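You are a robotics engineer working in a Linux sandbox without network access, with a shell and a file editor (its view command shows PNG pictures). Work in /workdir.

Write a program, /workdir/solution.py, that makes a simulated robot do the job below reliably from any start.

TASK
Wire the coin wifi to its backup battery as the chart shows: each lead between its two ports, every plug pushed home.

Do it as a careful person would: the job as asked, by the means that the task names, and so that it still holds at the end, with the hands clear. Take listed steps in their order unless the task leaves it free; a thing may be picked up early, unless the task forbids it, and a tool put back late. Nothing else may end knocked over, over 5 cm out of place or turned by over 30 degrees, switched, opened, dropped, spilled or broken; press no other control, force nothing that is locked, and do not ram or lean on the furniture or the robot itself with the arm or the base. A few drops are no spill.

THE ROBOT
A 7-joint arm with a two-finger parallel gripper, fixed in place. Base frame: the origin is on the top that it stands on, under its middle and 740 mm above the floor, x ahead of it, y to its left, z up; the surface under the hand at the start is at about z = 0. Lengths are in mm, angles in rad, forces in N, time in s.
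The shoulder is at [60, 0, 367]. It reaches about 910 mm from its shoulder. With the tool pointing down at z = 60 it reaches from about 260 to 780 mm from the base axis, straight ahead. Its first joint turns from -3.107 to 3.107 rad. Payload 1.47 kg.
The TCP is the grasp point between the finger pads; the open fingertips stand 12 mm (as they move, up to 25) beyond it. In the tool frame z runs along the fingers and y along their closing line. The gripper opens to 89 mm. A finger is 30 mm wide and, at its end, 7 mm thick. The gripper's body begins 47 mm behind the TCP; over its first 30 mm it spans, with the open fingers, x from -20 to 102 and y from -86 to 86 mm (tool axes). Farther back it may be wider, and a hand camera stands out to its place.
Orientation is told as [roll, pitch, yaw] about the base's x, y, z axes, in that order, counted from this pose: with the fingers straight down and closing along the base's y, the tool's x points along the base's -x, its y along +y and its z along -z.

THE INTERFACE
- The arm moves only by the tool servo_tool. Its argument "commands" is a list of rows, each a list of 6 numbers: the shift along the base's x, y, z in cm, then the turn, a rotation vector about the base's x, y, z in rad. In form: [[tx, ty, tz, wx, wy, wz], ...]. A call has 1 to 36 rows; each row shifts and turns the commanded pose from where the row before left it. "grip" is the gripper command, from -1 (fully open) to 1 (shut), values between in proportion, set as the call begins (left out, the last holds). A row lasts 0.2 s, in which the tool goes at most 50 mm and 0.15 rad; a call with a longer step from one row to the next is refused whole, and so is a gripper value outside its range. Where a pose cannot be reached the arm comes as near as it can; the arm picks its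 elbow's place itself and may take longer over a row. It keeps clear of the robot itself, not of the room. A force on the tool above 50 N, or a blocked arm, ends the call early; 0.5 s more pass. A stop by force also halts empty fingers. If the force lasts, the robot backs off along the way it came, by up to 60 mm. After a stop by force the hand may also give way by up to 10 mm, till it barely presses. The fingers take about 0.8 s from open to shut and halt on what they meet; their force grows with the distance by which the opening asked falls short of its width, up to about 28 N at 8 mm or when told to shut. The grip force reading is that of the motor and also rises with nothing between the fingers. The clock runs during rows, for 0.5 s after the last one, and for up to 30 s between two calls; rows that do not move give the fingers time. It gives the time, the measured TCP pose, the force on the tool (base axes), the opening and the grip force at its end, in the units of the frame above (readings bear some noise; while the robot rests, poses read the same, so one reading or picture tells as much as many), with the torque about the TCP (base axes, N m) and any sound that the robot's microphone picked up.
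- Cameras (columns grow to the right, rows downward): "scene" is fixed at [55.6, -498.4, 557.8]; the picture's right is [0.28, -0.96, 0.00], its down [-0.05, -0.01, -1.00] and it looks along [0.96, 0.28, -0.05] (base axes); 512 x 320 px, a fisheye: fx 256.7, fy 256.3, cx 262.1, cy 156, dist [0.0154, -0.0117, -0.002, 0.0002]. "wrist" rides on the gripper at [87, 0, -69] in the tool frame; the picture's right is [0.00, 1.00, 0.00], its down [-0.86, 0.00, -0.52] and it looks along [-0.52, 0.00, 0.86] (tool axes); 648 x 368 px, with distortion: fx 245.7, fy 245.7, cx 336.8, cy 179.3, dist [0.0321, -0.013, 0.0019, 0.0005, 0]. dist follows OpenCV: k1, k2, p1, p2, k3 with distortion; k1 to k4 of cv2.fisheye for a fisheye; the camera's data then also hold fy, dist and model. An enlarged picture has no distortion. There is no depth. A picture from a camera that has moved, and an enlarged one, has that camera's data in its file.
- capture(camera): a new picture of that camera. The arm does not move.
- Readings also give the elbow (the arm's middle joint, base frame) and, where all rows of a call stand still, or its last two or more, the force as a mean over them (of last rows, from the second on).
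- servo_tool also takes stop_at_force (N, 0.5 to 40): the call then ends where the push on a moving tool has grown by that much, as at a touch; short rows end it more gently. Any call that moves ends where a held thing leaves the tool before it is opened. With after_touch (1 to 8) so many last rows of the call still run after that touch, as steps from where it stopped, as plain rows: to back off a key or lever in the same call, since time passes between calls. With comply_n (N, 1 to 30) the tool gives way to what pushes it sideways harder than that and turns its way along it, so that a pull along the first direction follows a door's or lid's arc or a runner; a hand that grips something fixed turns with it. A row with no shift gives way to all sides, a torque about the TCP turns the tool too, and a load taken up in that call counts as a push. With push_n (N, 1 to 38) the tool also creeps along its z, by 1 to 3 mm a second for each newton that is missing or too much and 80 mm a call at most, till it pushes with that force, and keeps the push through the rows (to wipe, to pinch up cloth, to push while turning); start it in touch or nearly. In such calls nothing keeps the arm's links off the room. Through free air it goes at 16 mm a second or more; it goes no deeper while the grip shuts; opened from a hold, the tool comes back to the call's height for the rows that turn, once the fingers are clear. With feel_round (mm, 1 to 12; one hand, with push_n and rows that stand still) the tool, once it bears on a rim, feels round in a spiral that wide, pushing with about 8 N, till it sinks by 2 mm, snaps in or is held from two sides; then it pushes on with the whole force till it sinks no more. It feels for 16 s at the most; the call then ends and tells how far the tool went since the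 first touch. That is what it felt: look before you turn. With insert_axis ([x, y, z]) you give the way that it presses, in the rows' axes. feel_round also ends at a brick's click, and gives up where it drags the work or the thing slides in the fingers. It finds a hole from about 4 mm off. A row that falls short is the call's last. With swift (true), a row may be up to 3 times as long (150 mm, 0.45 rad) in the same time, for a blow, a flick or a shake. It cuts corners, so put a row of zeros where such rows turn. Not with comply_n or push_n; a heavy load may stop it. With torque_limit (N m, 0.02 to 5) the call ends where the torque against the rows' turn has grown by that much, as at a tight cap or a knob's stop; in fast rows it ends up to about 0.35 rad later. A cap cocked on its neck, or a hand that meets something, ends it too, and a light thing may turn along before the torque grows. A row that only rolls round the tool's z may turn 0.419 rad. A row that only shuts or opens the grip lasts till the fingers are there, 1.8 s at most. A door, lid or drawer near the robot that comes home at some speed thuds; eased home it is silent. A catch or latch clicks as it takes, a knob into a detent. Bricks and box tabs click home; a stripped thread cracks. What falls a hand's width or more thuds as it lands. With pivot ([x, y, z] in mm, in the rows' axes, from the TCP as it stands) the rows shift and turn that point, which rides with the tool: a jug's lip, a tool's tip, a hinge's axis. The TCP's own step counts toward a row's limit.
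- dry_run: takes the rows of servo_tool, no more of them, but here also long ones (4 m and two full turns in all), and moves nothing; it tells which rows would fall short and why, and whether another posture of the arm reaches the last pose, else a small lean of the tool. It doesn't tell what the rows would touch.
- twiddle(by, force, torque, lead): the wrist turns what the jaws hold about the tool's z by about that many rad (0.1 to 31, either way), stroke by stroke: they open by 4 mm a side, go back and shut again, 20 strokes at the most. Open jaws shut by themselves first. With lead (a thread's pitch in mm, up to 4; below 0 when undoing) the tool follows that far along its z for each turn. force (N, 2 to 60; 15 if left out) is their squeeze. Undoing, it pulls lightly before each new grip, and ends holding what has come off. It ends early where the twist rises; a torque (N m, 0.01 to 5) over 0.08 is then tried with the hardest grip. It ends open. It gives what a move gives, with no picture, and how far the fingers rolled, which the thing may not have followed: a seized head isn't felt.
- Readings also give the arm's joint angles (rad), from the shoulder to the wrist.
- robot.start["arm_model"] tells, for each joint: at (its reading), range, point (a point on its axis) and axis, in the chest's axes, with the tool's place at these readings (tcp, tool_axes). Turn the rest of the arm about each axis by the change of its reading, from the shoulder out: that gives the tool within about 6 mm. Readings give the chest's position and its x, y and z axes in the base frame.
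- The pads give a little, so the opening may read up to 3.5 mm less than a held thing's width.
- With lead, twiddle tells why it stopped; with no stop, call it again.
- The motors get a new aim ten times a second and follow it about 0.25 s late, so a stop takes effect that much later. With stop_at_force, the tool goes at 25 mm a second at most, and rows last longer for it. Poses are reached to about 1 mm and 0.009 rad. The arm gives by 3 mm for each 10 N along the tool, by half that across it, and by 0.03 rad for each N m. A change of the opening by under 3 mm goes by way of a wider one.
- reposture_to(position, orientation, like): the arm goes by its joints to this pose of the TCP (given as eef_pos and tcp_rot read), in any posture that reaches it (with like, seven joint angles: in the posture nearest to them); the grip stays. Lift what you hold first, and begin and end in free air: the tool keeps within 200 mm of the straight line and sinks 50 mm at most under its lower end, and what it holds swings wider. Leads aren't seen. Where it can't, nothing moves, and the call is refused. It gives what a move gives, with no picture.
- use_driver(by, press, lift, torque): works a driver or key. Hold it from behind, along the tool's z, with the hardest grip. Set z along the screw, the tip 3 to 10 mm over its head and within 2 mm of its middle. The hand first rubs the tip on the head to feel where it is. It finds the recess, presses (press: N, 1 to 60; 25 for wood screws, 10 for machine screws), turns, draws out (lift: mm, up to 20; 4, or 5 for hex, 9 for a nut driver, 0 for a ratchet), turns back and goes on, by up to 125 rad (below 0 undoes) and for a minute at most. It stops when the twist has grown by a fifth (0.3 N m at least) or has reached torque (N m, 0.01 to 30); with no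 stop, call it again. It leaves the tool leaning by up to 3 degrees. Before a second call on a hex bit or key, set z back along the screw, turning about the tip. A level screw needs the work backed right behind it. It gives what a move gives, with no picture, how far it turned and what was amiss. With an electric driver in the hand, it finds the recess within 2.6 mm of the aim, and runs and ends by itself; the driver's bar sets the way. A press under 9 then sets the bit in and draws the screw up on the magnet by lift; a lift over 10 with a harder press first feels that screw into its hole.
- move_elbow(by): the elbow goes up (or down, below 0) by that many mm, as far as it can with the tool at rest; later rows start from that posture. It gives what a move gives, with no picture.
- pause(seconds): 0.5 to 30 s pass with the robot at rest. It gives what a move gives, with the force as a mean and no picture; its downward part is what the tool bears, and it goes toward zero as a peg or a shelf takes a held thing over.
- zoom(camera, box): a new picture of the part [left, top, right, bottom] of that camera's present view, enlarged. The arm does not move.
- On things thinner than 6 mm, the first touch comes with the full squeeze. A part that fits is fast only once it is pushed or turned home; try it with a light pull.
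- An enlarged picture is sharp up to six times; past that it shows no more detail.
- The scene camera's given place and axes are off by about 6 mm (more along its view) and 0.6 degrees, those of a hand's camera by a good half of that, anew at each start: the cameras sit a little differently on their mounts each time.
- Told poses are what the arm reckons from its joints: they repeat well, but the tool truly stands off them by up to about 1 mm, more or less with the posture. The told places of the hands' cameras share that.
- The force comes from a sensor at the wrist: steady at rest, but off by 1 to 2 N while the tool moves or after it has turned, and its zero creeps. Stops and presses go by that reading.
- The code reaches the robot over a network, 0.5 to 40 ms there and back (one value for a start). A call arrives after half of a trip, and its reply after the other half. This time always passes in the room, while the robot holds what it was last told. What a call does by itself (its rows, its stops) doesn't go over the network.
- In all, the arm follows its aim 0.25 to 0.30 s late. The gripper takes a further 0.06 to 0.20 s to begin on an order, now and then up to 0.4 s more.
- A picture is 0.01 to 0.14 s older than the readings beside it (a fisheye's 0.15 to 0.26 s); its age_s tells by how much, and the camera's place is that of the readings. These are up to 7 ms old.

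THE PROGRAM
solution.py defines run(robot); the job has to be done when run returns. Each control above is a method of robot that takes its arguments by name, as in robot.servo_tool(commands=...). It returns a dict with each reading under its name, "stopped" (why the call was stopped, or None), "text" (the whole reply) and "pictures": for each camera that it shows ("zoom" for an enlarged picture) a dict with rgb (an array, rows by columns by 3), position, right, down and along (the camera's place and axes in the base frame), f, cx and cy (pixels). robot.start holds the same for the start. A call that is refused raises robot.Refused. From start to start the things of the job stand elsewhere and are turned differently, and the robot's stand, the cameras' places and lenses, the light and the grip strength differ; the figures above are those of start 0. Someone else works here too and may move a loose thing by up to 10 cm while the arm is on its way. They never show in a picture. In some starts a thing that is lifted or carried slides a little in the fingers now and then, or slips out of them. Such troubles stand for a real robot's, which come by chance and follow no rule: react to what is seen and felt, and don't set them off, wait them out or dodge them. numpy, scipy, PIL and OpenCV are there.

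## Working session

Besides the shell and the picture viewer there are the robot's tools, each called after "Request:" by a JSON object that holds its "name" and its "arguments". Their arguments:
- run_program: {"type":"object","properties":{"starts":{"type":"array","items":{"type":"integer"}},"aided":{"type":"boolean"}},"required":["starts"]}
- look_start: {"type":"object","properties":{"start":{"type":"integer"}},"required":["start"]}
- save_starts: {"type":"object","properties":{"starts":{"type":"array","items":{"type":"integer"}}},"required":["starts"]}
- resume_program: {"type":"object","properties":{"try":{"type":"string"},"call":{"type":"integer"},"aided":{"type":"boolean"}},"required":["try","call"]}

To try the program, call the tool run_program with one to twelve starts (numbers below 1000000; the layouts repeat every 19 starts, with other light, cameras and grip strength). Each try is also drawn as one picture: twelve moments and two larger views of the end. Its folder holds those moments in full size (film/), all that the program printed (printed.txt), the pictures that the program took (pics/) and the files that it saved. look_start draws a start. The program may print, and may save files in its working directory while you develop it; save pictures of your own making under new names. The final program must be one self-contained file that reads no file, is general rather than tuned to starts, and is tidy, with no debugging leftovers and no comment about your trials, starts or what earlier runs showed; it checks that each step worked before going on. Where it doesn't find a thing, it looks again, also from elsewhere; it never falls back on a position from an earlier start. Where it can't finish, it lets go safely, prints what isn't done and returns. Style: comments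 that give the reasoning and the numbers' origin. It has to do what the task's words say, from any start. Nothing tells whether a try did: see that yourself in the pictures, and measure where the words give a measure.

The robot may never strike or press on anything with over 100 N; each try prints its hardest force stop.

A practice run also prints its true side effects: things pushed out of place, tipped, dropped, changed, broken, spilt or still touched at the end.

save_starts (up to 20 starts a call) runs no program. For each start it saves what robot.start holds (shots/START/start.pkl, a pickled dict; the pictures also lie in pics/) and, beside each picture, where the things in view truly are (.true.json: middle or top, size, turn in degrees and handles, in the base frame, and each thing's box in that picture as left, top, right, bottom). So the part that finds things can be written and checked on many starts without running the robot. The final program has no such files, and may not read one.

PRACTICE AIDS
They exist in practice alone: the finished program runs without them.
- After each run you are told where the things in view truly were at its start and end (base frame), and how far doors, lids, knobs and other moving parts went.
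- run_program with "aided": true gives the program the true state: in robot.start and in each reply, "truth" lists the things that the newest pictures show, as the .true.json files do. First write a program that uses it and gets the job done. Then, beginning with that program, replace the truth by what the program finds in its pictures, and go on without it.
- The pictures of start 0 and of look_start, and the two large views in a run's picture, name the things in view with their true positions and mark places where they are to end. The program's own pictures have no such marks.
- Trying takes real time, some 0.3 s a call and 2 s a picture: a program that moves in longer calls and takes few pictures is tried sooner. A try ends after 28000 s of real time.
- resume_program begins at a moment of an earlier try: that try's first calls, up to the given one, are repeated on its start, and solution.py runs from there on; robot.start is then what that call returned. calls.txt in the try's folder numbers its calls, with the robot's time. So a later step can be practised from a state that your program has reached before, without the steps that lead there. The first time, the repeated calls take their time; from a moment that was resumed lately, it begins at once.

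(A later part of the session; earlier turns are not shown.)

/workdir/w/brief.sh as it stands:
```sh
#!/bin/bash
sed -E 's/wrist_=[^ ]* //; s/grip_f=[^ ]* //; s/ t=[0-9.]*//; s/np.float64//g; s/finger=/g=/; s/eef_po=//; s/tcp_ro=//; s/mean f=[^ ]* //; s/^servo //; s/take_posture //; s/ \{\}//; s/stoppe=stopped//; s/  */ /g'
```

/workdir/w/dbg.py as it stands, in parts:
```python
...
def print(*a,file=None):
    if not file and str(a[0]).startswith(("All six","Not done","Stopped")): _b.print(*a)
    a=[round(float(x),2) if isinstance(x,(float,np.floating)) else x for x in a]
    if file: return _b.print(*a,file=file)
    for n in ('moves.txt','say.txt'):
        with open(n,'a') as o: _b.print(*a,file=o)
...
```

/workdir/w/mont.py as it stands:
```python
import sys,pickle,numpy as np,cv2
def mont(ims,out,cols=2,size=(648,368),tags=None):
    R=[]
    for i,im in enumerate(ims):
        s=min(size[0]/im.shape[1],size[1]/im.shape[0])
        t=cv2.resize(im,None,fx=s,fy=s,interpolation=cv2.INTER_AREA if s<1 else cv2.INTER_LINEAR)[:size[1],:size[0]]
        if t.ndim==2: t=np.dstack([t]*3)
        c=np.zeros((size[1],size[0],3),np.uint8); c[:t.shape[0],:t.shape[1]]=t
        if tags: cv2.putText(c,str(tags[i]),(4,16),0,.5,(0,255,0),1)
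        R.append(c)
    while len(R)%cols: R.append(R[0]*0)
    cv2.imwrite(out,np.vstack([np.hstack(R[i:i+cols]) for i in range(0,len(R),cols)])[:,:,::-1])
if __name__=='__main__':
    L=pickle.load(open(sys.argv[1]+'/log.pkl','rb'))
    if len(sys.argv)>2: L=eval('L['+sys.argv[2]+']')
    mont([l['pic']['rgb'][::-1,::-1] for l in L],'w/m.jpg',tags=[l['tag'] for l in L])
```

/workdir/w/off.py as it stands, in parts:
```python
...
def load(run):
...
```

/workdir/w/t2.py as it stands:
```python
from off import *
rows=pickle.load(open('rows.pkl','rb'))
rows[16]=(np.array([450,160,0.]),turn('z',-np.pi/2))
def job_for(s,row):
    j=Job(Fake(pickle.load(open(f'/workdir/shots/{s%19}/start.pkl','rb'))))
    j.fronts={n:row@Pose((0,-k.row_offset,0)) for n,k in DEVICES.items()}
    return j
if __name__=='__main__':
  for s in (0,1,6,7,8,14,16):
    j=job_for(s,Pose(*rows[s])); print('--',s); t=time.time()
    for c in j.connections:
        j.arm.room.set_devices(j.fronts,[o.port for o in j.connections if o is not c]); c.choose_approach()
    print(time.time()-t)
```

```bash
cd /workdir/w; diff src_024/i_job.py src/i_job.py; cat ev.py | head -40; cat dbg.py; ls /workdir | head -30; ls /workdir/*/025_start4036 | head
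```

```text
6c6
< CRAMPED = 70.0        # nearer to the fronts, the hand's knuckles do not fit beside a casing
---
> CRAMPED = 70.0        # nearer to a casing than this, the hand's knuckles do not fit beside it
71,73c71,75
<         self.turns = 0      # how often it has been worked on
<         self.setbacks = 0   # failures since its wire was last pulled to a new lie
<         self.held = None    # the held plug's pose in the tool frame
---
>         self.turns = 0         # how often it has been worked on
>         self.early_pulls = 0   # how often its plug was moved before its turn
>         self.setbacks = 0      # failures since its wire was last pulled to a new lie
>         self.missed = []       # places where the fingers failed to catch its wire
>         self.held = None       # the held plug's pose in the tool frame
437,439c439,441
<     def move_by_wire(self, plug, leads):
<         """Pull the plug to a better place by its wire."""
<         arm, course = self.arm, self.wire_course(plug, leads)
---
>     def wire_holds(self, plug, leads):
>         """The spots on the plug's wire, each with a grip, where the open fingers fit in."""
>         course = self.wire_course(plug, leads)
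442,443c444,451
<         holds = [(spot, grip) for spot in spots if cdist([spot.p], self.other_wires(leads)).min(initial=np.inf) > 22
<                  for grip in other_grips((0,)) if arm.reaches(grip.at(spot, WIRE_RADIUS, 0))]
---
>         shunned = np.vstack([self.other_wires(leads), *self.missed])
>         room_needed = np.linalg.norm(tip_corners(OPEN_GAP)[0] - TIP) + 1
>         return [(spot, grip) for spot in spots if cdist([spot.p], shunned).min(initial=np.inf) > room_needed
>                 for grip in other_grips((0,)) if self.arm.reaches(grip.at(spot, WIRE_RADIUS, 0))]
> 
>     def move_by_wire(self, plug, leads, over_loops=False):
>         """Pull the plug to a better place by its wire; over_loops lets the fingers cross finished leads."""
>         holds = self.wire_holds(plug, leads)
446c454,455
<         for place in islice(self.better_places(plug, leads, lever=np.linalg.norm(holds[0][0].p - plug.p)), 3):
---
>         for place in islice(self.better_places(plug, leads, lever=np.linalg.norm(holds[0][0].p - plug.p)),
>                             8 if over_loops else 3):
453c462,463
<                 if (lever > 130 and stretched < lever + 25) or self.fenced_off(spot.p, spot.p + shift, leads):
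---
>                 stays_slack = lever > 130 and stretched < lever + 25
>                 if stays_slack or (not over_loops and self.fenced_off(spot.p, spot.p + shift, leads)):
456c466
<                 chain, _ = arm.plan(way_down(pose) + steps_between(pose, pose.shifted(shift)))
---
>                 chain, _ = self.arm.plan(way_down(pose) + steps_between(pose, pose.shifted(shift)))
458c468
<                     print("move by wire", round(np.linalg.norm(spot.p - plug.p)), grip, self.job.row.into(plug.p), self.job.row.into(place.p)) #dbg
---
>                     print("move by wire", round(np.linalg.norm(spot.p - plug.p)), grip, self.job.row.into(plug.p), self.job.row.into(place.p), "OVER" * over_loops) #dbg
475a486,488
>         if arm.gap < 1:   # on a wire it reads 2 to 3.7 mm
>             self.missed.append(spot.p)
>             raise Trouble("the fingers missed the wire")
490,494c503,511
<         shift = -85 * row.ahead
<         for ahead, aside, _ in row.into([plug.out(MIDDLE), *self.wire_course(plug, leads)[:60:2]]):
<             # The leaning fingertips come down 4 mm from the casing and take up 29 mm more.
<             for lean in np.radians([25, 14, 35]) if -CRAMPED < ahead < -38 else ():
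<                 spot = row @ Pose((-4 - FINGER_WIDTH / 2 * np.cos(lean), aside, 0))
---
>         shift = -CRAMPED * row.ahead
>         points = row.into([plug.out(MIDDLE), *self.wire_course(plug, leads)[:60:2]])
>         for ahead, aside, _ in points[points[:, 0] > -CRAMPED]:
>             for lean in np.radians([25, 35, 14]):
>                 half_tip = FINGER_WIDTH / 2 * np.cos(lean)
>                 behind = ahead + self.kind.half + 2.5 + half_tip
>                 spot = row @ Pose((behind, aside, 0))
>                 if behind + half_tip > -3 or self.fenced_off(spot.p, spot.p + shift, leads):
>                     continue
497c514
<                 if chain and not self.fenced_off(spot.p, spot.p + shift, leads):
---
>                 if chain:
507a525,529
>     def drag(self, plug, leads):
>         """Move the plug without taking hold of it, by the tidiest means that is possible."""
>         return (self.move_by_wire(plug, leads) or self.rake(plug, leads)
>                 or self.move_by_wire(plug, leads, over_loops=True))
> 
509a532,539
>     def hemmed_in(self, plug, view, leads):
>         """Lifted from under a wire or out of a loop, the lead would hook round the other one;
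>         and another plug close by leaves no room for a finger."""
>         spine = plug.out(grid(np.arange(-self.kind.length - BOOT_LENGTH - 4, 0, 0.5), [-0.5, 0.5], [3]))
>         neighbours = [other for colour, lead in leads.items() if colour != self.colour for other in lead.plugs]
>         return (self.other_wire_within(view, spine) or self.fenced_off(plug.p, self.port.p, leads)
>                 or any(np.linalg.norm(other.out(MIDDLE) - plug.out(MIDDLE)) < 28 for other in neighbours))
> 
514c544
<             if not self.move_by_wire(rough, leads):
---
>             if not self.drag(rough, leads):
518,521c548
<         spine = plug.out(grid(np.arange(-self.kind.length - BOOT_LENGTH - 4, 0, 0.5), [-0.5, 0.5], [3]))
<         # Lifted from under a wire or out of a loop, the lead would hook round the other one.
<         hemmed_in = self.other_wire_within(view, spine) or self.fenced_off(plug.p, self.port.p, leads)
<         chain = self.plan_to_port(plug)
---
>         hemmed_in, chain = self.hemmed_in(plug, view, leads), self.plan_to_port(plug)
531c558
<         elif not (self.move_by_plug(plug, view, leads) or self.move_by_wire(plug, leads) or self.rake(plug, leads)):
---
>         elif not (self.move_by_plug(plug, view, leads) or self.drag(plug, leads)):
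542d568
<         self.clearings = 0    # how often clear_fronts has tried to move a plug
591,593c617,630
<     def clear_fronts(self, colour, leads):
<         """Seated plugs would shut in a loose one that lies close to the fronts. So before the
<         lead of this colour goes in, such a plug is pulled out into the open; True if one was."""
---
>     def would_be_shut_in(self, end, plug):
>         """Is a loose plug too close to a casing or the robot's plate to be taken to its port
>         once the other leads are in?"""
>         room = self.arm.room
>         room.set_devices(self.fronts)
>         cramped = room.clearance([plug.out(MIDDLE) + CRAMPED * UP], 0) < CRAMPED
>         room.set_devices(self.fronts, [c.port for c in self.connections if c.colour != end.colour])
>         shut_in = cramped and not end.plan_to_port(plug)
>         self.update_room()
>         return shut_in
> 
>     def clear_corners(self, colour, leads):
>         """A finished lead can keep the hand from a cramped plug and from its wire too. So before
>         the lead of this colour goes in, such a plug is pulled into the open; True if one was."""
595,602c632,639
<             ends = [c for c in self.connections if c.colour == other and not c.home]
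<             for plug in leads[other].plugs[:len(ends)] if other != colour and self.clearings < 4 else ():
<                 ahead, aside, _ = self.row.into(plug.out(MIDDLE))
<                 if ahead > -CRAMPED and abs(aside) < 320:
<                     self.clearings += 1
<                     end = min(ends, key=lambda c: np.linalg.norm(c.port.p - plug.p))
<                     print("move by clearing", end, ahead, aside) #dbg
<                     if end.move_by_wire(lying_flat(plug, end.kind.half), leads) or end.rake(plug, leads):
---
>             ends = [c for c in self.connections if c.colour == other != colour and not c.home]
>             for plug in leads[other].plugs[:len(ends)]:
>                 end = min(ends, key=lambda c: np.linalg.norm(c.port.p - plug.p))
>                 plug = lying_flat(plug, end.kind.half)
>                 if end.early_pulls < 2 and self.would_be_shut_in(end, plug):
>                     end.early_pulls += 1
>                     print("move by clearing", end, self.row.into(plug.p)) #dbg
>                     if end.drag(plug, leads):
608c645
<         if self.clear_fronts(connection.colour, leads):
---
>         if self.clear_corners(connection.colour, leads):
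629c666
<         if not connection.move_by_wire(Pose(course[-1] + 40 * onward, turn("z", azimuth(onward))), leads):
---
>         if not connection.drag(Pose(course[-1] + 40 * onward, turn("z", azimuth(onward))), leads):
"""ev.py NNN_startS...: one line per attempt"""
import sys,re,glob
for d in [x for a in sys.argv[1:] for x in sorted(glob.glob('/workdir/runs/'+a))]:
    B=re.split(r'\n== ',open(d+'/moves.txt').read()); print('---',d.split('/')[-1]); out=[]
    for before,b in zip(B,B[1:]):
        w=b.split('\n')[0].split(); v=re.findall(r'VIEW (\d+) look_over',before)[-1]
        s=f'{v}{w[0][0]}{w[3][0].upper()}'
        N=lambda t:[round(float(x)) for x in re.findall(r'-?\d+\.\d*(?:e[-+]\d+)?',t)]
        for l in b.split('\n'):
            if l.startswith('hemmed'): n=N(l); s+=f" {'H' if 'hemmed True' in l else ''}{'' if 'chain True' in l else 'X'}({n[0]},{n[1]},{n[3]}d)"
            elif l.startswith('move by clearing'): s+=f" clr-{l.split()[3][0]}{tuple(N(l)[:2])}".replace(', ',',')
            elif l.startswith('move by wire'): n=N(l[l.index('['):]); s+=f" w{l.split()[3]}>{n[3]},{n[4]}{'O' if 'OVER' in l else ''}"
            elif l.startswith('move by plug'): n=N(l[l.index('['):]); s+=f" p>{n[3]},{n[4]}"
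            elif l.startswith('move by rake'): s+=' rake'
            elif l.startswith('felt'): s+=' felt'
            elif l.startswith('Trying'): s+=' way'
            elif 'passed its limit' in l: s+=' FORCE'
            elif l.startswith('in port') and N(l)[0]<1: s+=' out:'+l.split()[2][0]+l.split()[5][0]
            elif re.match(r'\w+ lead to .*: ',l): s+=' !'+'_'.join(x for x in l.split(': ')[1].split() if x not in('the','a','is','was'))[:18]
            elif 'release<finish' in l or ('set_gap<release' in l and 'snap' in b and ' IN' not in s): s+=' IN'
        out.append(s)
    print('; '.join(out))

# ---- development hooks (not part of the final program)
import pickle as _pk, sys as _sys, time as _time
_LOG=[]
_vi=View.__init__
def _init(s,eye,picture,tool,gap):
    _vi(s,eye,picture,tool,gap)
    f=_sys._getframe(2); tag=f.f_code.co_name+'<'+f.f_back.f_code.co_name
    s.index=len(_LOG); _LOG.append(0)
    e=dict(tag=f'{s.index} {tag}',pic=picture,tool=(tool.p,tool.R),gap=gap,truth=eye.arm.reading.get('truth'),t=eye.arm.reading['t'],
        err=(eye.mount_error.p,eye.mount_error.R),gains=eye.gains,boxes=[(b.p,b.R,h) for b,h in eye.arm.room.boxes],q=eye.arm.joints)
    with open('views.pkl','ab') as o: _pk.dump(e,o)
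    with open('moves.txt','a') as o: print('VIEW',e['tag'],file=o)
View.__init__=_init
def _brief(r):
    return ' '.join(f'{k[:6]}={v}'.replace(', ',',')[:90] for k,v in r.items() if v is not None and k not in('pictures','text','truth','chest axes','chest position','arm_model','elbow') and not k.startswith(('joints','stopped i')))
def _wrap(name):
    f=getattr(Arm,name)
    def g(s,*a,**k):
        try: return f(s,*a,**k)
        finally:
            fr=_sys._getframe(1)
            with open('moves.txt','a') as o: print(name,fr.f_code.co_name+'<'+fr.f_back.f_code.co_name,(k if 'insert_axis' not in k else 'feel') if name=='servo' else a[0],_brief(s.reading),file=o)
    setattr(Arm,name,g)
_wrap('servo'); _wrap('take_posture')
np.set_printoptions(suppress=True,precision=2,linewidth=170)
import builtins as _b
def print(*a,file=None):
    if not file and str(a[0]).startswith(("All six","Not done","Stopped")): _b.print(*a)
    a=[round(float(x),2) if isinstance(x,(float,np.floating)) else x for x in a]
    if file: return _b.print(*a,file=file)
    for n in ('moves.txt','say.txt'):
        with open(n,'a') as o: _b.print(*a,file=o)
_fp=fit_plug
def fit_plug(views,colour,guess,*a,**k):
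    r=_fp(views,colour,guess,*a,**k)
    with open('fits.pkl','ab') as o: _pk.dump(dict(by=_sys._getframe(1).f_code.co_name,views=[v.index for v in views],colour=colour,guess=(guess.p,guess.R),pose=(r[0].p,r[0].R),agreement=r[1]),o)
    return r
pics
runs
shots
solution.py
start0
w
calls.txt
film
film.png
fits.pkl
moves.txt
pics
printed.txt
say.txt
solution.py
views.pkl
```

```bash
cd /workdir/w; python3 ev.py '025_*'; grep -n "VIEW 11[0-9]\|^closed\|^both\|^hemmed" /workdir/runs/025_start4036/moves.txt | tail -32; cat mv.py
```

```text
--- 025_start4019
19rB (-103,297,92d) IN; 25rR (-116,-128,-89d) IN; 31yR H(-131,152,88d) w118>-153,70; 35yR (-147,71,84d) IN; 41yC (-33,-307,-46d) IN; 47bB (-83,403,88d) IN; 53bC (-148,-224,-96d) IN
--- 025_start4021
13rB (-131,226,100d) IN; 19rR (-82,-152,-66d) IN; 25yR (-148,61,99d) IN; 31yC (-114,-350,-76d) IN; 39bB (-127,299,78d) IN; 47bC (-256,-308,-98d) IN
--- 025_start4022
13rB X(-46,337,84d) w160>-89,173; 17rB (-105,180,88d) IN; 23rR (-99,-152,-70d) IN; 29yR H(-149,128,96d) w88>-231,106; 33yR (-212,104,80d) IN; 39yC (-111,-280,-55d) IN; 45bB (-157,315,99d) IN; 51bC X(-87,-325,-101d) w56>-172,-240; 55bC (-150,-239,-78d) IN
--- 025_start4025
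13rB X(-50,267,83d) w87>-75,224; 17rB (-81,230,90d) IN; 23rR (-107,-157,-74d) IN; 29yR H(-111,90,85d) w175>-112,-80; 33yR H(-94,-82,73d) w114>-154,-186; 37yR H(-138,-191,59d) w113>-198,-295; 44yR H(-195,-295,53d) !lead_snagged; 48yC (-205,-629,-75d) IN; 56bB H(-122,-154,41d) w58>-165,-179; 62bB H(-166,-164,39d) w57>-216,-164; 69bB H(-233,-128,69d) w57>-258,-172; 76bB H(-274,-137,91d) IN; 84bC (-279,-319,-98d) IN; 90yR H(-190,127,99d) w241>-165,83; 94yR H(-167,109,104d) w217>-142,65; 98yR H(-161,74,70d) w58>-118,49; 102yR H(-119,49,55d) !plug_slipped_out_o; 106yR H(-110,70,59d) w56>-154,45; 110yR H(-155,45,60d) w55>-180,2; 114yR H(-182,4,62d) w58>-207,-40; 118yR H(-211,-37,65d) IN out:bb; 133bB out:bb w153>-110,247O; 140bB out:bb; 152bB out:bb w171>-107,247O; 159bB out:bb; 171bB out:bb w213>-110,250O; 178bB
--- 025_start4026
13rB (-34,406,84d) FORCE !lead_snagged; 17rB (-34,402,85d) !lead_snagged; 21rB X(-39,398,83d) w58>-87,385; 25rB (-95,390,93d) IN; 31rR (-46,-70,-54d) IN; 37yR (-139,56,85d) IN; 43yC (-178,-349,-92d) IN; 49bB (-181,207,90d) IN; 55bC (-185,-322,-90d) IN
--- 025_start4029
12rB w162>-116,119; 18rB (-131,120,90d) IN; 27rR (-248,-100,-94d) IN; 33yR (-193,35,113d) IN; 39yC (-68,-356,-68d) IN; 45bB X(-234,200,96d) w173>-235,30; 52bB H(-230,63,86d) w57>-231,13; 56bB H(-221,19,70d) IN; 62bC (-165,-325,-92d) IN
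--- 025_start4034
22rB (-118,197,82d) IN; 28rR (-82,-167,-63d) IN; 34yR H(-108,88,81d) w74>-151,15; 38yR (-147,17,77d) IN; 44yC (-161,-369,-87d) IN way; 50bB H(-195,145,66d) !plug_does_not_show; 55bB X(-71,308,33d) p>-27,283; 59bB (-26,282,32d) IN; 65bC (-214,-300,-83d) IN
--- 025_start4035
22rB (-145,214,85d) IN; 28rR H(-165,-169,-90d) w278>-208,-96; 32rR H(-187,-110,-101d) w199>-230,-37; 36rR (-220,-40,-105d) IN; 42yR H(-90,162,50d) w149>-237,77; 46yR H(-159,113,35d) IN; 52yC (-196,-212,-44d) IN; 61bB X(-141,385,114d) w90>-140,265; 68bB X(-213,297,155d) w57>-213,247; 72bB (-216,252,160d) IN; 81bC (-265,-111,-152d) !move_refused; 85bC H(-219,-161,-118d) w56>-219,-111; 92bC (-250,-87,-160d) !move_refused; 96bC H(-212,-160,-118d) !move_refused; 100bC H(-213,-151,-114d) IN
--- 025_start4036
25rR H(-198,-153,-105d) w109>-156,-79; 29rR (-155,-80,-105d) IN clr-r(8,351) w103>-66,309 clr-r(-36,296) w57>-61,252; 41yR (-50,183,52d) felt felt felt !plug_does_not_go_i; 51yR (-76,-76,-45d) felt felt felt !plug_does_not_go_i; 61yC (-125,-193,-83d) felt felt felt !plug_does_not_go_i; 71yC (-71,-198,-30d) felt felt felt !plug_does_not_go_i; 81yC (-75,-199,-32d) w56>-118,-174; 85yC (-138,-196,-72d) IN; 91bB X(-114,353,74d) w130>-71,328; 95bB X(-113,337,98d) p>-88,293; 99bB (-91,310,74d) IN; 105bC (-216,-214,-84d) IN; 111rB H(-100,253,69d) w89>-143,180; 115rB (-95,149,36d) felt !plug_slipped_out_o; 124rB !fingers_closed_to_; 130rB !fingers_closed_to_; 133yR (-37,-135,-41d) w47>-62,-92; 137yR (-41,-123,-43d) felt felt felt !plug_does_not_go_i; 147yR (-63,-93,-40d) felt felt felt !plug_does_not_go_i; 157yR (-46,-92,-23d) felt felt felt !plug_does_not_go_i; 170rB !fingers_closed_to_; 176rB !fingers_closed_to_; 182rB !fingers_closed_to_; 188rB !fingers_closed_to_; 191yR (-53,-91,-25d) !two_looks_at_plug_;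 195yR (-54,-88,-29d) !two_looks_at_plug_; 199yR (-54,-90,-21d) felt felt felt !plug_does_not_go_i; 209yR (-48,-95,-28d) w43>-23,-52; 216rB !fingers_closed_to_; 222rB !fingers_closed_to_; 228rB !fingers_closed_to_; 234rB !fingers_closed_to_; 237yR (-38,-73,-16d) felt felt felt !plug_does_not_go_i; 247yR (-50,-82,-20d) felt felt felt !plug_does_not_go_i; 257yR (-54,-88,-20d) felt felt felt !plug_does_not_go_i; 267yR (-68,-87,-29d) !two_looks_at_plug_
--- 025_start5023
22rB (-160,158,49d) IN; 28rR H(-175,-166,-87d) w249>-217,-92; 32rR (-198,-95,-103d) IN; 38yR H(-139,132,78d) w163>-199,28; 42yR H(-147,58,65d) w89>-189,-16; 46yR H(-146,47,68d) w89>-188,-27; 50yR (-182,-29,61d) IN; 56yC w147>-223,-221; 59yC (-203,-220,-70d) IN; 68bB (-185,302,106d) IN; 77bC (-267,-133,-148d) IN
--- 025_start5024
25rR H(-229,-140,-125d) w88>-156,-98 clr-y(-51,87) w146>-221,87; 34rR (-176,-110,-54d) IN; 40yR (-160,87,28d) IN; 46yC H(-191,-209,-48d) w83>-191,-159; 50yC (-217,-173,-67d) !fingers_met_someth; 54yC (-217,-174,-68d) !fingers_met_someth; 58yC (-217,-174,-68d) w53>-242,-130; 65bB X(-111,345,54d) w148>-86,302; 72bB X(-127,323,73d) p>-84,298; 79bB (-78,307,51d) IN; 88bC H(-255,-145,-66d) w130>-181,-102; 95bC H(-256,-100,-111d) w147>-183,-58; 102bC (-244,-13,-147d) IN; 108rB (-62,213,23d) IN; 117yC H(-237,-119,-78d) w58>-237,-69; 124yC H(-246,-69,-83d) w59>-246,-19; 131yC H(-269,-17,-98d) w59>-244,27; 138yC H(-270,33,-110d) IN
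--- 025_start5025
16rB (-174,253,94d) IN; 22rR (-144,-152,-82d) IN; 28yR H(-135,76,99d) w58>-148,28; 32yR (-151,31,103d) IN; 38yC (-139,-372,-81d) IN; 44bB H(-107,189,104d) w57>-142,224; 48bB H(-144,222,108d) w87>-96,235; 52bB H(-123,219,116d) w72>-171,206; 56bB H(-163,209,110d) !plug_slipped_out_o; 60bC (-100,-457,-107d) !move_refused; 64bC (-143,-336,-90d) IN; 70bB (-185,193,133d) IN out:rb; 85rB out:rb !plug_hidden_and_it; 91rB out:rb !plug_hidden_and_it; 97rB out:rb !plug_hidden_and_it; 103rB out:rb !plug_hidden_and_it; 109rB out:rb !plug_hidden_and_it; 115rB out:rb !plug_hidden_and_it; 121rB out:rb !plug_hidden_and_it; 127rB out:rb !plug_hidden_and_it; 133rB out:rb !plug_hidden_and_it; 139rB out:rb !plug_hidden_and_it; 145rB out:rb !plug_hidden_and_it; 151rB out:rb !plug_hidden_and_it; 157rB out:rb !plug_hidden_and_it
885:closed True 13.3
894:VIEW 118 measure_held<line_up
897:VIEW 119 line_up<insert
991:hemmed False chain True [ -37.3  -135.07    8.03] -41.02
1019:hemmed False chain True [ -40.51 -123.37    9.18] -42.68
1025:both 0.99 [522.74 349.01   8.19] [ 4.28 12.59 47.96]
1029:closed False 15.2
1111:hemmed False chain True [-62.7  -93.42   8.97] -39.59
1116:both 0.99 [493.07 325.28  10.03] [ 4.32 25.6  55.9 ]
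1120:closed 1 15.2
1201:hemmed False chain True [-46.4  -92.5    9.24] -23.24
1208:both 0.98 [492.47 342.81   9.03] [ 9.24 16.69 63.23]
1212:closed False 15.2
1420:hemmed False chain True [-53.42 -90.81   9.02] -25.33
1426:both 0.62 [490.5  335.73   9.55] [16.53  7.22 63.94]
1442:hemmed False chain True [-53.63 -88.29   7.38] -28.98
1448:both 0.54 [490.36 334.31  12.11] [ 18.21 -12.21  56.13]
1464:hemmed False chain True [-54.24 -89.5    9.46] -21.27
1471:both 0.86 [489.79 335.11   9.47] [20.35 13.26 65.51]
1475:closed 1 15.5
1553:hemmed False chain True [-48.25 -95.47   8.77] -28.17
1708:hemmed False chain True [-38.39 -72.61   9.09] -15.95
1713:both 0.96 [472.   350.14   9.34] [23.08 14.81 74.71]
1717:closed False 15.5
1797:hemmed False chain True [-49.69 -81.74   8.15] -19.67
1802:both 0.99 [481.7  338.78   8.86] [20.54 16.73 74.86]
1806:closed 1 15.5
1886:hemmed False chain True [-54.02 -87.95   9.45] -19.82
1893:both 0.98 [488.31 335.4    9.23] [20.67 12.69 67.38]
1897:closed False 15.5
1975:hemmed False chain True [-68.41 -86.69   9.36] -29.21
1981:both 0.55 [485.95 320.27  10.66] [-19.27   0.77  61.69]
"""mv.py cols run:i,j run:k ..."""
from off import *
ims=[];tags=[]
for a in sys.argv[2:]:
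    r,l=a.split(':'); V=load(glob.glob('/workdir/runs/*start'+r)[-1])[2]
    for i in l.split(','): ims.append(V[int(i)].raw[::-1,::-1]); tags.append(r+' '+V[int(i)].tag)
cols=int(sys.argv[1]); w=min(648,1400//cols); mont(ims,'/workdir/w/m.jpg',cols,(w,w*368//648),tags)
```

```bash
cd /workdir/w; python3 mv.py 3 4036:114,115,116,117,118 4034:51,52,53 5024:51,52 5025:57,58
```

```text
(no output)
```

View /workdir/w/m.jpg

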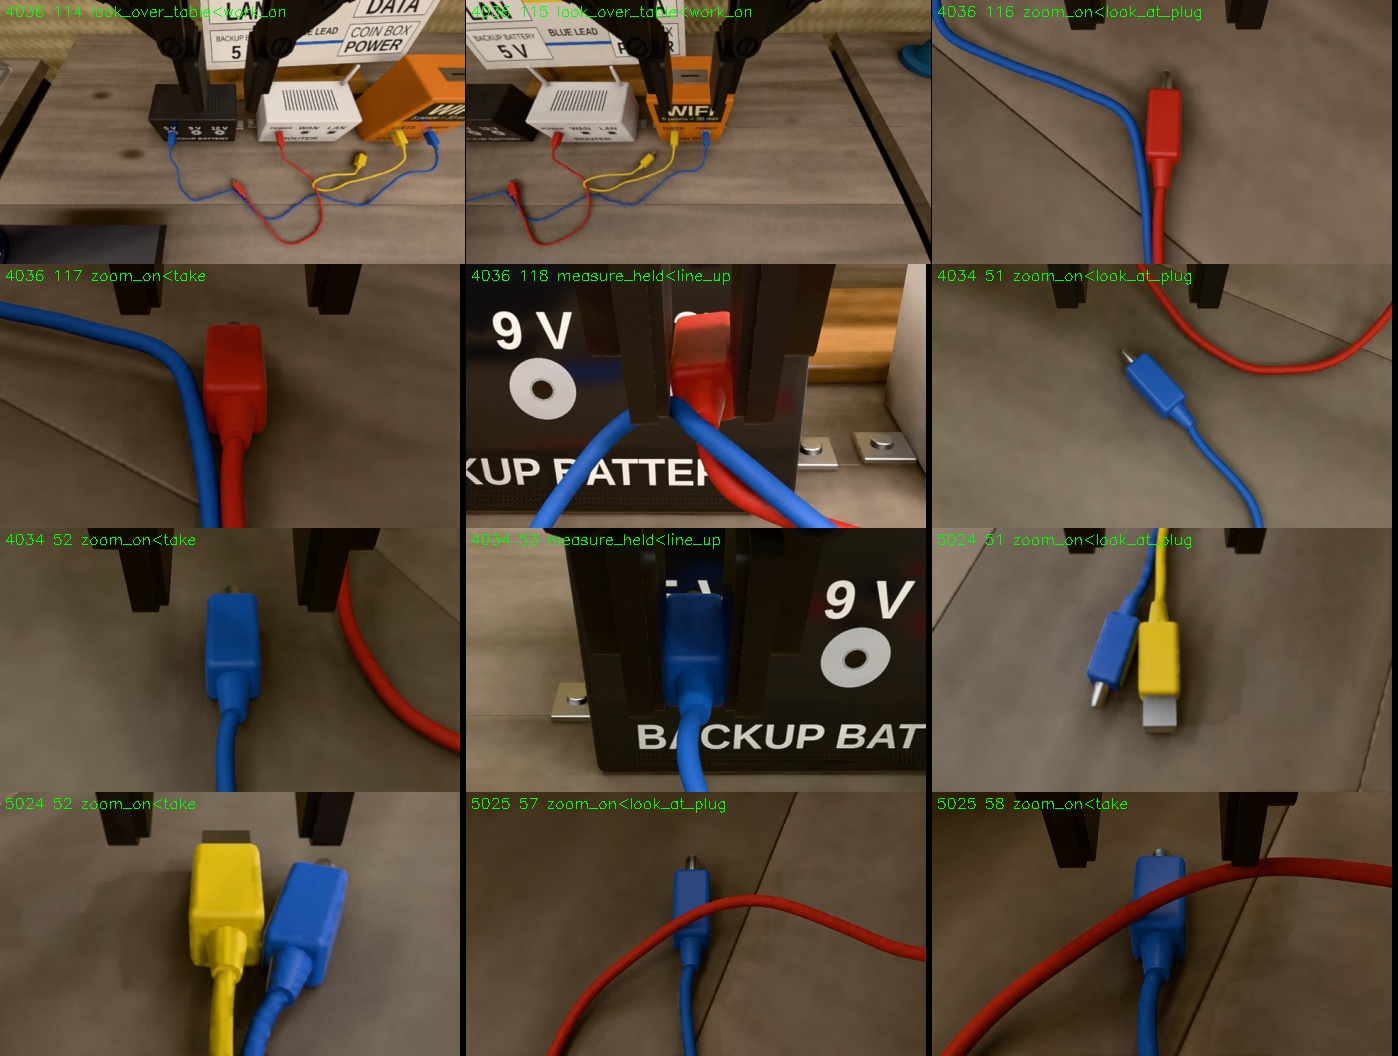

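```bash
cd /workdir/w; python3 mv.py 4 4036:42,52,62,72,82,86,134,138,148,158,200,238; cat /workdir/runs/025_start4036/printed.txt | tail -20; python3 - <<'E'
import pickle
f=open('/workdir/runs/025_start4036/views.pkl','rb')
e=pickle.load(f)
for t in e['truth'] or []: print(t)
E
```

```text
Not done: red lead to battery 12 V; yellow lead to router LAN
{'name': 'red lead', 'centre': [344.0, 276.0, 3.0], 'corners': [[177.0, 341.0, 6.0], [516.0, 220.0, 6.0], [516.0, 220.0, 6.0], [177.0, 341.0, 6.0]], 'top_z': 6.0}
{'name': 'red plug', 'centre': [156.0, 348.0, 7.0], 'size': [13.0, 13.0, 48.0], 'yaw': 71.0, 'tilt': 90, 'foot_top_z': [0.0, 13.0]}
{'name': 'red plug', 'centre': [536.0, 213.0, 7.0], 'size': [13.0, 13.0, 48.0], 'yaw': 72.0, 'tilt': 90, 'foot_top_z': [0.0, 13.0]}
{'name': 'yellow lead', 'centre': [524.0, 328.0, 3.0], 'corners': [[358.0, 296.0, 7.0], [358.0, 296.0, 7.0], [690.0, 360.0, 7.0], [690.0, 360.0, 7.0]], 'top_z': 7.0}
{'name': 'yellow plug', 'centre': [335.0, 292.0, 8.0], 'size': [15.0, 15.0, 51.0], 'yaw': 100.0, 'tilt': 90, 'foot_top_z': [0.0, 15.0]}
{'name': 'yellow plug', 'centre': [713.0, 365.0, 8.0], 'size': [15.0, 15.0, 51.0], 'yaw': 101.0, 'tilt': 90, 'foot_top_z': [0.0, 15.0]}
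{'name': 'blue lead', 'centre': [278.0, 215.0, 2.0], 'corners': [[-20.0, 253.0, 6.0], [576.0, 178.0, 6.0], [576.0, 178.0, 6.0], [-20.0, 253.0, 6.0]], 'top_z': 6.0}
{'name': 'blue plug', 'centre': [-41.0, 256.0, 7.0], 'size': [13.0, 13.0, 48.0], 'yaw': 83.0, 'tilt': 90, 'foot_top_z': [0.0, 13.0]}
{'name': 'blue plug', 'centre': [597.0, 175.0, 7.0], 'size': [13.0, 13.0, 48.0], 'yaw': 83.0, 'tilt': 90, 'foot_top_z': [0.0, 13.0]}
```

View /workdir/w/m.jpg

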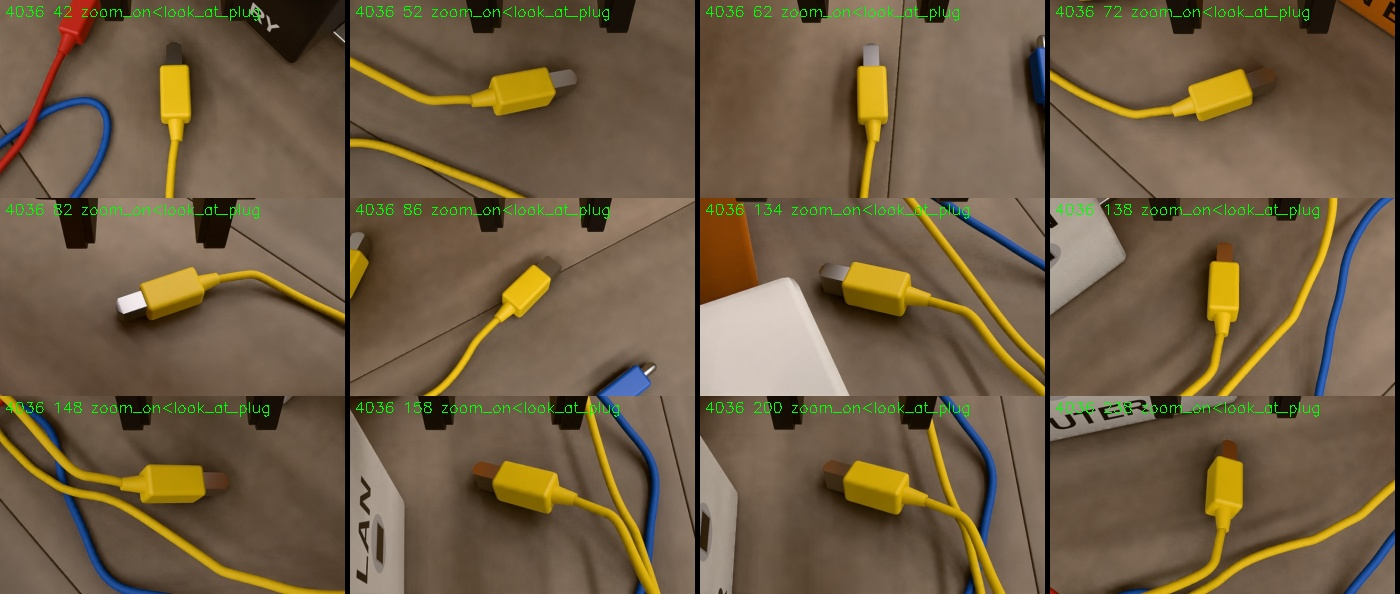

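```bash
cd /workdir/w; cat off.py state.py; grep -n "" /workdir/runs/025_start4026/moves.txt | sed -n '/== red lead to battery/,/move by wire/p' | ./brief.sh | cut -c1-230 | head -60
```

```text
import sys,pickle,time,glob,json; sys.path.insert(0,'/workdir/w')
from sol import *
from mont import mont
np.set_printoptions(suppress=True,precision=2,linewidth=170)
class Fake:
    def __init__(s,start): s.start=start
def setup(s):
    arm=Arm(Fake(pickle.load(open(f'/workdir/shots/{s%19}/start.pkl','rb')))); return arm,Eye(arm)
def draw_pts(im,v,P,col=(0,255,0),r=1):
    for p in v.project(P).reshape(-1,2): cv2.circle(im,tuple(int(x) for x in (p*16).round()),r*16,col,-1,cv2.LINE_AA,4)
def draw_dev(v,fronts):
    im=(v.raw*(0.6+0.4*v.unhidden[...,None])).astype(np.uint8)
    for n,k in DEVICES.items():
        C=grid([0,k.depth],[-k.width/2,k.width/2],[0,k.height]); P=v.project(fronts[n].out(C)).round().astype(int)
        for i in range(8):
            for b in (1,2,4):
                if not i&b: cv2.line(im,tuple(map(int,P[i])),tuple(map(int,P[i|b])),(0,255,0),1)
    return im
def load(run):
    if not str(run).startswith('/'): run=glob.glob(f'/workdir/runs/{int(run):03d}_*')[0]
    s=int(run.split('start')[-1].split('_')[0]); arm,eye=setup(s); V=[]
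    with open(run+'/views.pkl','rb') as f:
        while True:
            try: e=pickle.load(f)
            except EOFError: break
            v=View(eye,e['pic'],Pose(*e['tool']),e['gap']); v.tag=e['tag']; v.e=e; V.append(v)
    e=V[-1].e; eye.first=V[0]; eye.mount=V[0].tool.inverse()@V[0].told
    eye.mount_error=Pose(*e['err']); eye.gains=e['gains']
    fronts={n:Pose(p,R)@Pose([-h[0],0,-h[2]]) for n,(p,R,h) in zip(DEVICES,e['boxes'][arm.room.fixed:])}
    if fronts: arm.room.set_devices(fronts)
    return arm,eye,V,fronts
def cal(s):
    arm,eye,V,fronts=load(f'/workdir/runs/007_start{s}'); V=[v for v in V if 'run<<' in v.tag]
    for search in (40,8):
        S=[x for v in V for d in DEVICES for x in sight_ports(v,fronts,d,search)]; m=adjust(eye,fronts,S)
    arm.room.set_devices(fronts)
    return arm,eye,V,fronts
def rect(v,P): return np.dstack([v.sample(v.raw[...,c].astype(np.float32),P) for c in range(3)]).astype(np.uint8)
def draw_plug(v,colour,pose,im=None,col=(0,255,0)):
    im=v.raw.copy() if im is None else im
    k=PLUGS[colour]; body,boot=plug_solids(k); body=np.vstack([body+EDGE_RADIUS*unit(d) for d in grid([-1,0,1],[-1,0,1],[-1,0,1]) if d.any()])
    for s in (body,boot):
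        cv2.polylines(im,[cv2.convexHull((v.project(pose.out(s))*16).astype(np.int32))],True,col,1,cv2.LINE_AA,4)
    return im
from t2 import *
import re
def nums(s): return [float(x) for x in re.findall(r'-?\d+\.\d*(?:e[-+]\d+)?',s)]
def states(run):
    """yields (job, connection, leads, plug, block text, views) for every attempt of a run"""
    d='/workdir/runs/'+run; arm,eye,V,fr=load(d)
    j=job_for(int(run.split('start')[1].split('_')[0]),fr['router']); j.fronts=fr
    import builtins,sol; sol.print=lambda *a:None
    for c in j.connections:
        j.arm.room.set_devices(fr,[o.port for o in j.connections if o is not c]); c.choose_approach()
    del sol.print
    B=re.split(r'\n== ',open(d+'/moves.txt').read())
    for before,b in zip(B,B[1:]):
        idx=[int(i) for i in re.findall(r'VIEW (\d+) look_over_table',before)]
        c=next(c for c in j.connections if b.startswith(str(c))); j.update_room()
        h=re.search(r'hemmed .*',b); plug=None
        if h: x,y,z,a=nums(h[0]); plug=j.row@Pose((x,y,z),turn('z',np.radians(a)))
        def leads():
            for i in idx: j.hide_fixtures(V[i])
            return map_leads([V[i] for i in idx],j.row,[])
        yield j,c,leads,plug,b,[V[i] for i in idx]
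        if 'snap' in b: c.home=True
if __name__=='__main__':
    for j,c,leads,plug,b,vs in states('013_start1908'):
        if 'neither' in b:
            L=leads(); print(plug.p,np.degrees(plug.heading)); mont([v.raw[::-1,::-1] for v in vs],'m.jpg',2,(648,368),[v.tag for v in vs])
            for p in islice(c.better_places(plug,L,by_wire=True),3): print(p.p)
            course=trace_wire(L['blue'].wire,plug.out((-38,0,0))); print(len(course))
            for k in range(4,min(70,len(course)-3),6):
                spot = Pose(course[k] * [1, 1, 0] + WIRE_RADIUS * UP, turn("z", azimuth(course[k - 2] - course[k + 2])))
                print(k,course[k],round(cdist([spot.p],c.other_wires(L)).min()),[int(j.arm.reaches(g.at(spot,2,0))) for g in other_grips((0,))])
            break
43:== red lead to battery 12 V 2
44:swing<travel [-0.26 0.19 -0.3 1.64 -0.03 1.2 2.09] [534.0,-300.5,399.8] [-0.145,0.016,0.506] force=[-0.3,0.2,0.0] g=26.0 joint =[-0.302,0.192,-0.257,1.637,-0.038,1.203,2.094]
45:swing<travel [ 1.11 -0.23 -0.22 2.85 -0.32 0.45 2.31] [260.9,243.1,163.8] [-0.11,0.04,1.995] force=[0.1,0.3,0.8] g=26.0 joint =[1.08,-0.229,-0.197,2.85,-0.298,0.452,2.297]
46:swing<travel [ 1.17 0.03 -0.05 2.71 -0.31 0.49 2.27] [216.1,285.4,123.6] [-0.002,0.164,2.274] force=[-0.6,0.5,1.0] g=26.0 joint =[1.192,0.028,-0.072,2.705,-0.316,0.494,2.271]
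47:servo settle<zoom [216.4,285.0,123.8] [-0.002,0.162,2.273] force=[-0.5,0.2,0.6] g=26.0 joint =[1.19,0.026,-0.072,2.707,-0.314,0.494,2.271]
48:VIEW 14 zoom_on<look_at_plug
49:top 1.0 [ 0.52 -0.08 0.48]
50:hemmed False chain True [-34.43 406.42 6.98] 84.07
51:swing<travel [ 0.75 0.43 -0.25 2.42 -2.14 -0.63 -2.65] [230.3,268.9,112.2] [0.004,-0.426,2.25] force=[-0.7,0.4,0.0] g=26.0 joint =[0.703,0.429,-0.204,2.416,-2.168,-0.623,-2.63]
52:take<advance [ 0.54 0.58 -0.05 2.42 -2.01 -0.49 -2.86] [229.6,268.5,59.4] [0.004,-0.422,2.25] force=[-0.7,0.4,-0.4] g=26.0 joint =[0.515,0.583,-0.031,2.416,-2.037,-0.485,-2.838]
53:servo settle<zoom [229.6,268.5,59.4] [0.004,-0.421,2.25] force=[-0.7,0.3,-0.6] g=26.0 joint =[0.515,0.583,-0.031,2.416,-2.037,-0.485,-2.838]
54:VIEW 15 zoom_on<take
55:both 1.0 [211.86 290.02 6.28] [ -0.72 0.43 128.97]
56:servo slide<close_on [229.3,268.9,48.9] [-0.002,-0.436,2.252] force=[-0.2,0.0,-0.3] g=26.0 joint =[0.424,0.625,0.042,2.416,-2.011,-0.447,-2.902]
57:servo slide<close_on {'stop_at_force': 6} [228.8,268.8,30.1] [-0.003,-0.436,2.252] force=[-1.0,0.7,-0.5] g=26.0 joint =[0.281,0.7,0.18,2.389,-2.068,-0.351,-2.89]
58:servo set_gap<close_on {'grip': 1.0} [229.0,268.1,30.1] [-0.005,-0.431,2.253] force=[-2.8,0.4,-0.1] g=13.3 joint =[0.279,0.696,0.182,2.393,-2.066,-0.344,-2.894]
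59:closed False 13.3
60:servo slide<carry in row 3: the force on the tool passed its limit at 50 N (the readings are [231.8,264.6,37.6] [-0.014,-0.417,2.278] force=[-0.9,1.1,-1.0] g=13.3 joint =[0.298,0.665,0.169,2.384,-2.142,-0.36,-2.822] stops =1,th
61:servo slide<follow {'stop_at_force': 5.0} in row 1: the force on the tool changed by as much as was asked; the comman [231.8,265.1,38.0] [-0.012,-0.422,2.278] force=[-1.0,0.4,1.0] g=13.3 joint =[0.3,0.668,0.168,2.381,-2.145,-0.
62:servo slide<follow [231.9,264.2,37.8] [-0.013,-0.417,2.274] force=[-1.7,2.2,-0.4] g=13.3 joint =[0.297,0.665,0.169,2.386,-2.142,-0.36,-2.82] stops =1,the hardest at 50 N
63:red lead to battery 12 V: the lead is snagged
64:servo set_gap<release {'grip': 0.4157303370786517} [231.9,264.1,37.9] [-0.013,-0.417,2.274] force=[-0.2,-0.3,0.7] g=26.0 joint =[0.297,0.663,0.171,2.386,-2.142,-0.358,-2.82] stops =1,the hardest at 50 N
65:servo slide<release [240.5,252.7,70.4] [-0.013,-0.417,2.274] force=[0.1,-0.5,-0.6] g=26.0 joint =[0.314,0.56,0.138,2.381,-2.293,-0.449,-2.651] stops =1,the hardest at 50 N
66:servo slide<rise [240.2,252.7,111.6] [-0.013,-0.417,2.274] force=[-0.3,-0.3,-0.1] g=26.0 joint =[0.4,0.426,0.077,2.389,-2.365,-0.553,-2.513] stops =1,the hardest at 50 N
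67:swing<travel [ 0.47 0.17 -0.15 2.69 -2.3 -0.53 -2.51] [207.1,191.7,135.1] [0.023,-0.37,2.047] force=[0.5,-0.7,-0.1] g=26.0 joint =[0.445,0.166,-0.126,2.684,-2.314,-0.531,-2.501] stops =1,the hardest at 50 N
68:swing<swing [ 0.41 -0.31 -0.17 2.78 -1.14 0.34 0.09] [442.1,94.2,238.9] [0.572,0.08,-1.94] force=[0.4,0.3,1.0] g=26.0 joint =[0.353,-0.311,-0.112,2.779,-1.112,0.325,0.072] stops =1,the hardest at 50 N
69:swing<swing [ 0.37 -0.79 -0.21 2.87 0.03 1.21 2.69] [255.3,67.2,257.6] [0.22,0.061,0.688] force=[0.5,-0.2,0.5] g=26.0 joint =[0.374,-0.791,-0.208,2.866,0.026,1.208,2.686] stops =1,the hardest at 50 N
70:swing<travel [ 0.3 -0.53 0.02 2.57 -0.03 1.18 2.69] [340.7,85.7,309.3] [0.0,0.091,0.78] force=[0.1,0.2,1.1] g=26.0 joint =[0.262,-0.532,0.056,2.569,-0.014,1.185,2.677] stops =1,the hardest at 50 N
71:servo settle<look [341.0,84.7,309.4] [0.0,0.089,0.78] force=[-0.1,0.0,1.4] g=26.0 joint =[0.262,-0.532,0.052,2.569,-0.014,1.183,2.676] stops =1,the hardest at 50 N
72:VIEW 16 look_over_table<work_on
73:swing<travel [-0.23 0.45 -0.09 1.49 -0.04 1.25 2.06] [616.5,-191.7,309.5] [-0.002,0.092,0.782] force=[0.5,0.3,0.9] g=26.0 joint =[-0.206,0.454,-0.12,1.482,-0.031,1.25,2.054] stops =1,the hardest at 50 N
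74:servo settle<look [615.8,-191.1,309.2] [-0.001,0.093,0.784] force=[0.8,-0.2,0.6] g=26.0 joint =[-0.206,0.45,-0.12,1.487,-0.033,1.246,2.054] stops =1,the hardest at 50 N
75:VIEW 17 look_over_table<work_on
76:== red lead to battery 12 V 2
77:swing<travel [-0.27 0.12 -0.25 1.22 -0.27 0.86 2.11] [611.6,-338.3,723.8] [-0.965,-0.152,0.689] force=[0.4,-0.7,0.9] g=26.0 joint =[-0.225,0.127,-0.293,1.222,-0.255,0.864,2.101] stops =1,the hardest at 50 N
78:swing<swing [ 0.3 -0.11 -0.13 1.9 -0.47 0.35 1.64] [674.1,97.2,596.4] [-0.995,0.393,1.807] force=[-0.2,-0.7,1.9] g=26.0 joint =[0.279,-0.106,-0.108,1.897,-0.485,0.349,1.653] stops =1,the hardest at 50 N
79:swing<swing [ 0.83 -0.34 0.03 2.57 -0.69 -0.16 1.17] [339.6,430.2,440.8] [-0.717,0.841,-3.046] force=[-0.6,0.5,1.8] g=26.0 joint =[0.798,-0.34,0.058,2.573,-0.661,-0.169,1.148] stops =1,the hardest at 50 N
80:swing<travel [ 0.89 -0.02 0.15 2.83 -0.45 0.22 1.12] [220.5,287.0,120.7] [0.002,0.159,-2.782] force=[0.6,-0.8,1.2] g=26.0 joint =[0.922,-0.009,0.112,2.833,-0.473,0.218,1.133] stops =1,the hardest at 50 N
81:servo settle<zoom [220.6,287.6,123.4] [0.002,0.159,-2.782] force=[0.7,-0.5,1.6] g=26.0 joint =[0.925,-0.021,0.113,2.833,-0.45,0.227,1.114] stops =1,the hardest at 50 N
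82:VIEW 18 zoom_on<look_at_plug
83:top 0.99 [ 0.1 -0.53 0.63]
84:hemmed False chain True [-34.49 401.99 7.13] 84.79
85:swing<travel [ 1.63 0.03 -0.7 2.79 1.16 0.42 0.7 ] [229.5,264.7,112.1] [-0.064,-0.378,2.295] force=[0.8,0.1,1.5] g=26.0 joint =[1.536,0.026,-0.604,2.793,1.147,0.408,0.707] stops =1,the hardest at 50 N
86:take<advance [ 1.88 0.43 -0.9 2.69 1.63 0.67 0.35] [229.9,264.2,60.4] [-0.065,-0.38,2.292] force=[0.5,-0.3,1.4] g=26.0 joint =[1.819,0.401,-0.846,2.688,1.616,0.635,0.346] stops =1,the hardest at 50 N
87:servo settle<zoom [229.7,264.2,60.6] [-0.067,-0.38,2.292] force=[0.5,-0.5,1.6] g=26.0 joint =[1.819,0.4,-0.843,2.69,1.616,0.632,0.346] stops =1,the hardest at 50 N
88:VIEW 19 zoom_on<take
89:both 0.99 [214.61 286.51 6.04] [ -4.27 0.92 128.91]
90:servo slide<close_on [232.4,264.2,52.7] [0.002,-0.435,2.253] force=[0.5,-0.4,1.4] g=26.0 joint =[1.735,0.468,-0.827,2.646,1.562,0.752,0.377] stops =1,the hardest at 50 N
91:servo slide<close_on {'stop_at_force': 6} in row 5: the force on the tool changed by as much as was asked; the comman [230.6,266.2,37.3] [-0.002,-0.433,2.255] force=[-2.2,-0.4,2.0] g=26.0 joint =[1.703,0.534,-0.777,2.621,1.635,
92:servo set_gap<close_on {'grip': 1.0} [230.6,266.2,37.3] [-0.002,-0.433,2.255] force=[-0.3,0.2,0.0] g=12.8 joint =[1.703,0.532,-0.777,2.621,1.635,0.771,0.33] stops =1,the hardest at 50 N
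93:closed 1 12.8
94:servo slide<carry [231.7,259.5,41.6] [-0.005,-0.417,2.285] force=[-14.2,8.7,-1.9] g=12.8 joint =[1.712,0.506,-0.792,2.637,1.595,0.749,0.325] stops =1,the hardest at 50 N
95:servo slide<follow {'stop_at_force': 5.0} in row 1: the force on the tool changed by as much as was asked; the comman [231.7,259.2,42.5] [-0.003,-0.419,2.279] force=[-7.0,-2.5,11.8] g=12.8 joint =[1.709,0.501,-0.791,2.639,1.593
96:servo slide<follow [231.8,259.2,42.2] [-0.003,-0.419,2.288] force=[-0.5,-0.2,0.0] g=12.8 joint =[1.707,0.503,-0.791,2.637,1.588,0.749,0.323] stops =1,the hardest at 50 N
97:red lead to battery 12 V: the lead is snagged
98:servo set_gap<release {'grip': 0.4157303370786517} [231.8,259.2,42.2] [-0.006,-0.417,2.288] force=[-0.2,-0.3,0.5] g=26.0 joint =[1.707,0.503,-0.789,2.637,1.59,0.747,0.323] stops =1,the hardest at 50 N
99:servo slide<release [240.6,248.1,73.9] [-0.005,-0.419,2.288] force=[-0.1,0.0,0.1] g=26.0 joint =[1.744,0.342,-0.897,2.693,1.396,0.689,0.424] stops =1,the hardest at 50 N
100:servo slide<rise [240.8,248.9,111.8] [-0.005,-0.419,2.288] force=[-0.2,0.0,0.4] g=26.0 joint =[1.845,0.077,-1.037,2.761,1.065,0.559,0.684] stops =1,the hardest at 50 N
101:swing<travel [ 0.3 -0.53 0.02 2.57 -0.03 1.18 2.69] [341.0,84.8,309.4] [0.0,0.091,0.782] force=[0.0,0.1,-0.5] g=26.0 joint =[0.258,-0.532,0.058,2.569,-0.014,1.185,2.672] stops =1,the hardest at 50 N
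102:servo settle<look [341.0,85.1,309.3] [0.0,0.092,0.783] force=[0.2,0.1,-0.4] g=26.0 joint =[0.26,-0.531,0.058,2.567,-0.014,1.185,2.672] stops =1,the hardest at 50 N
```

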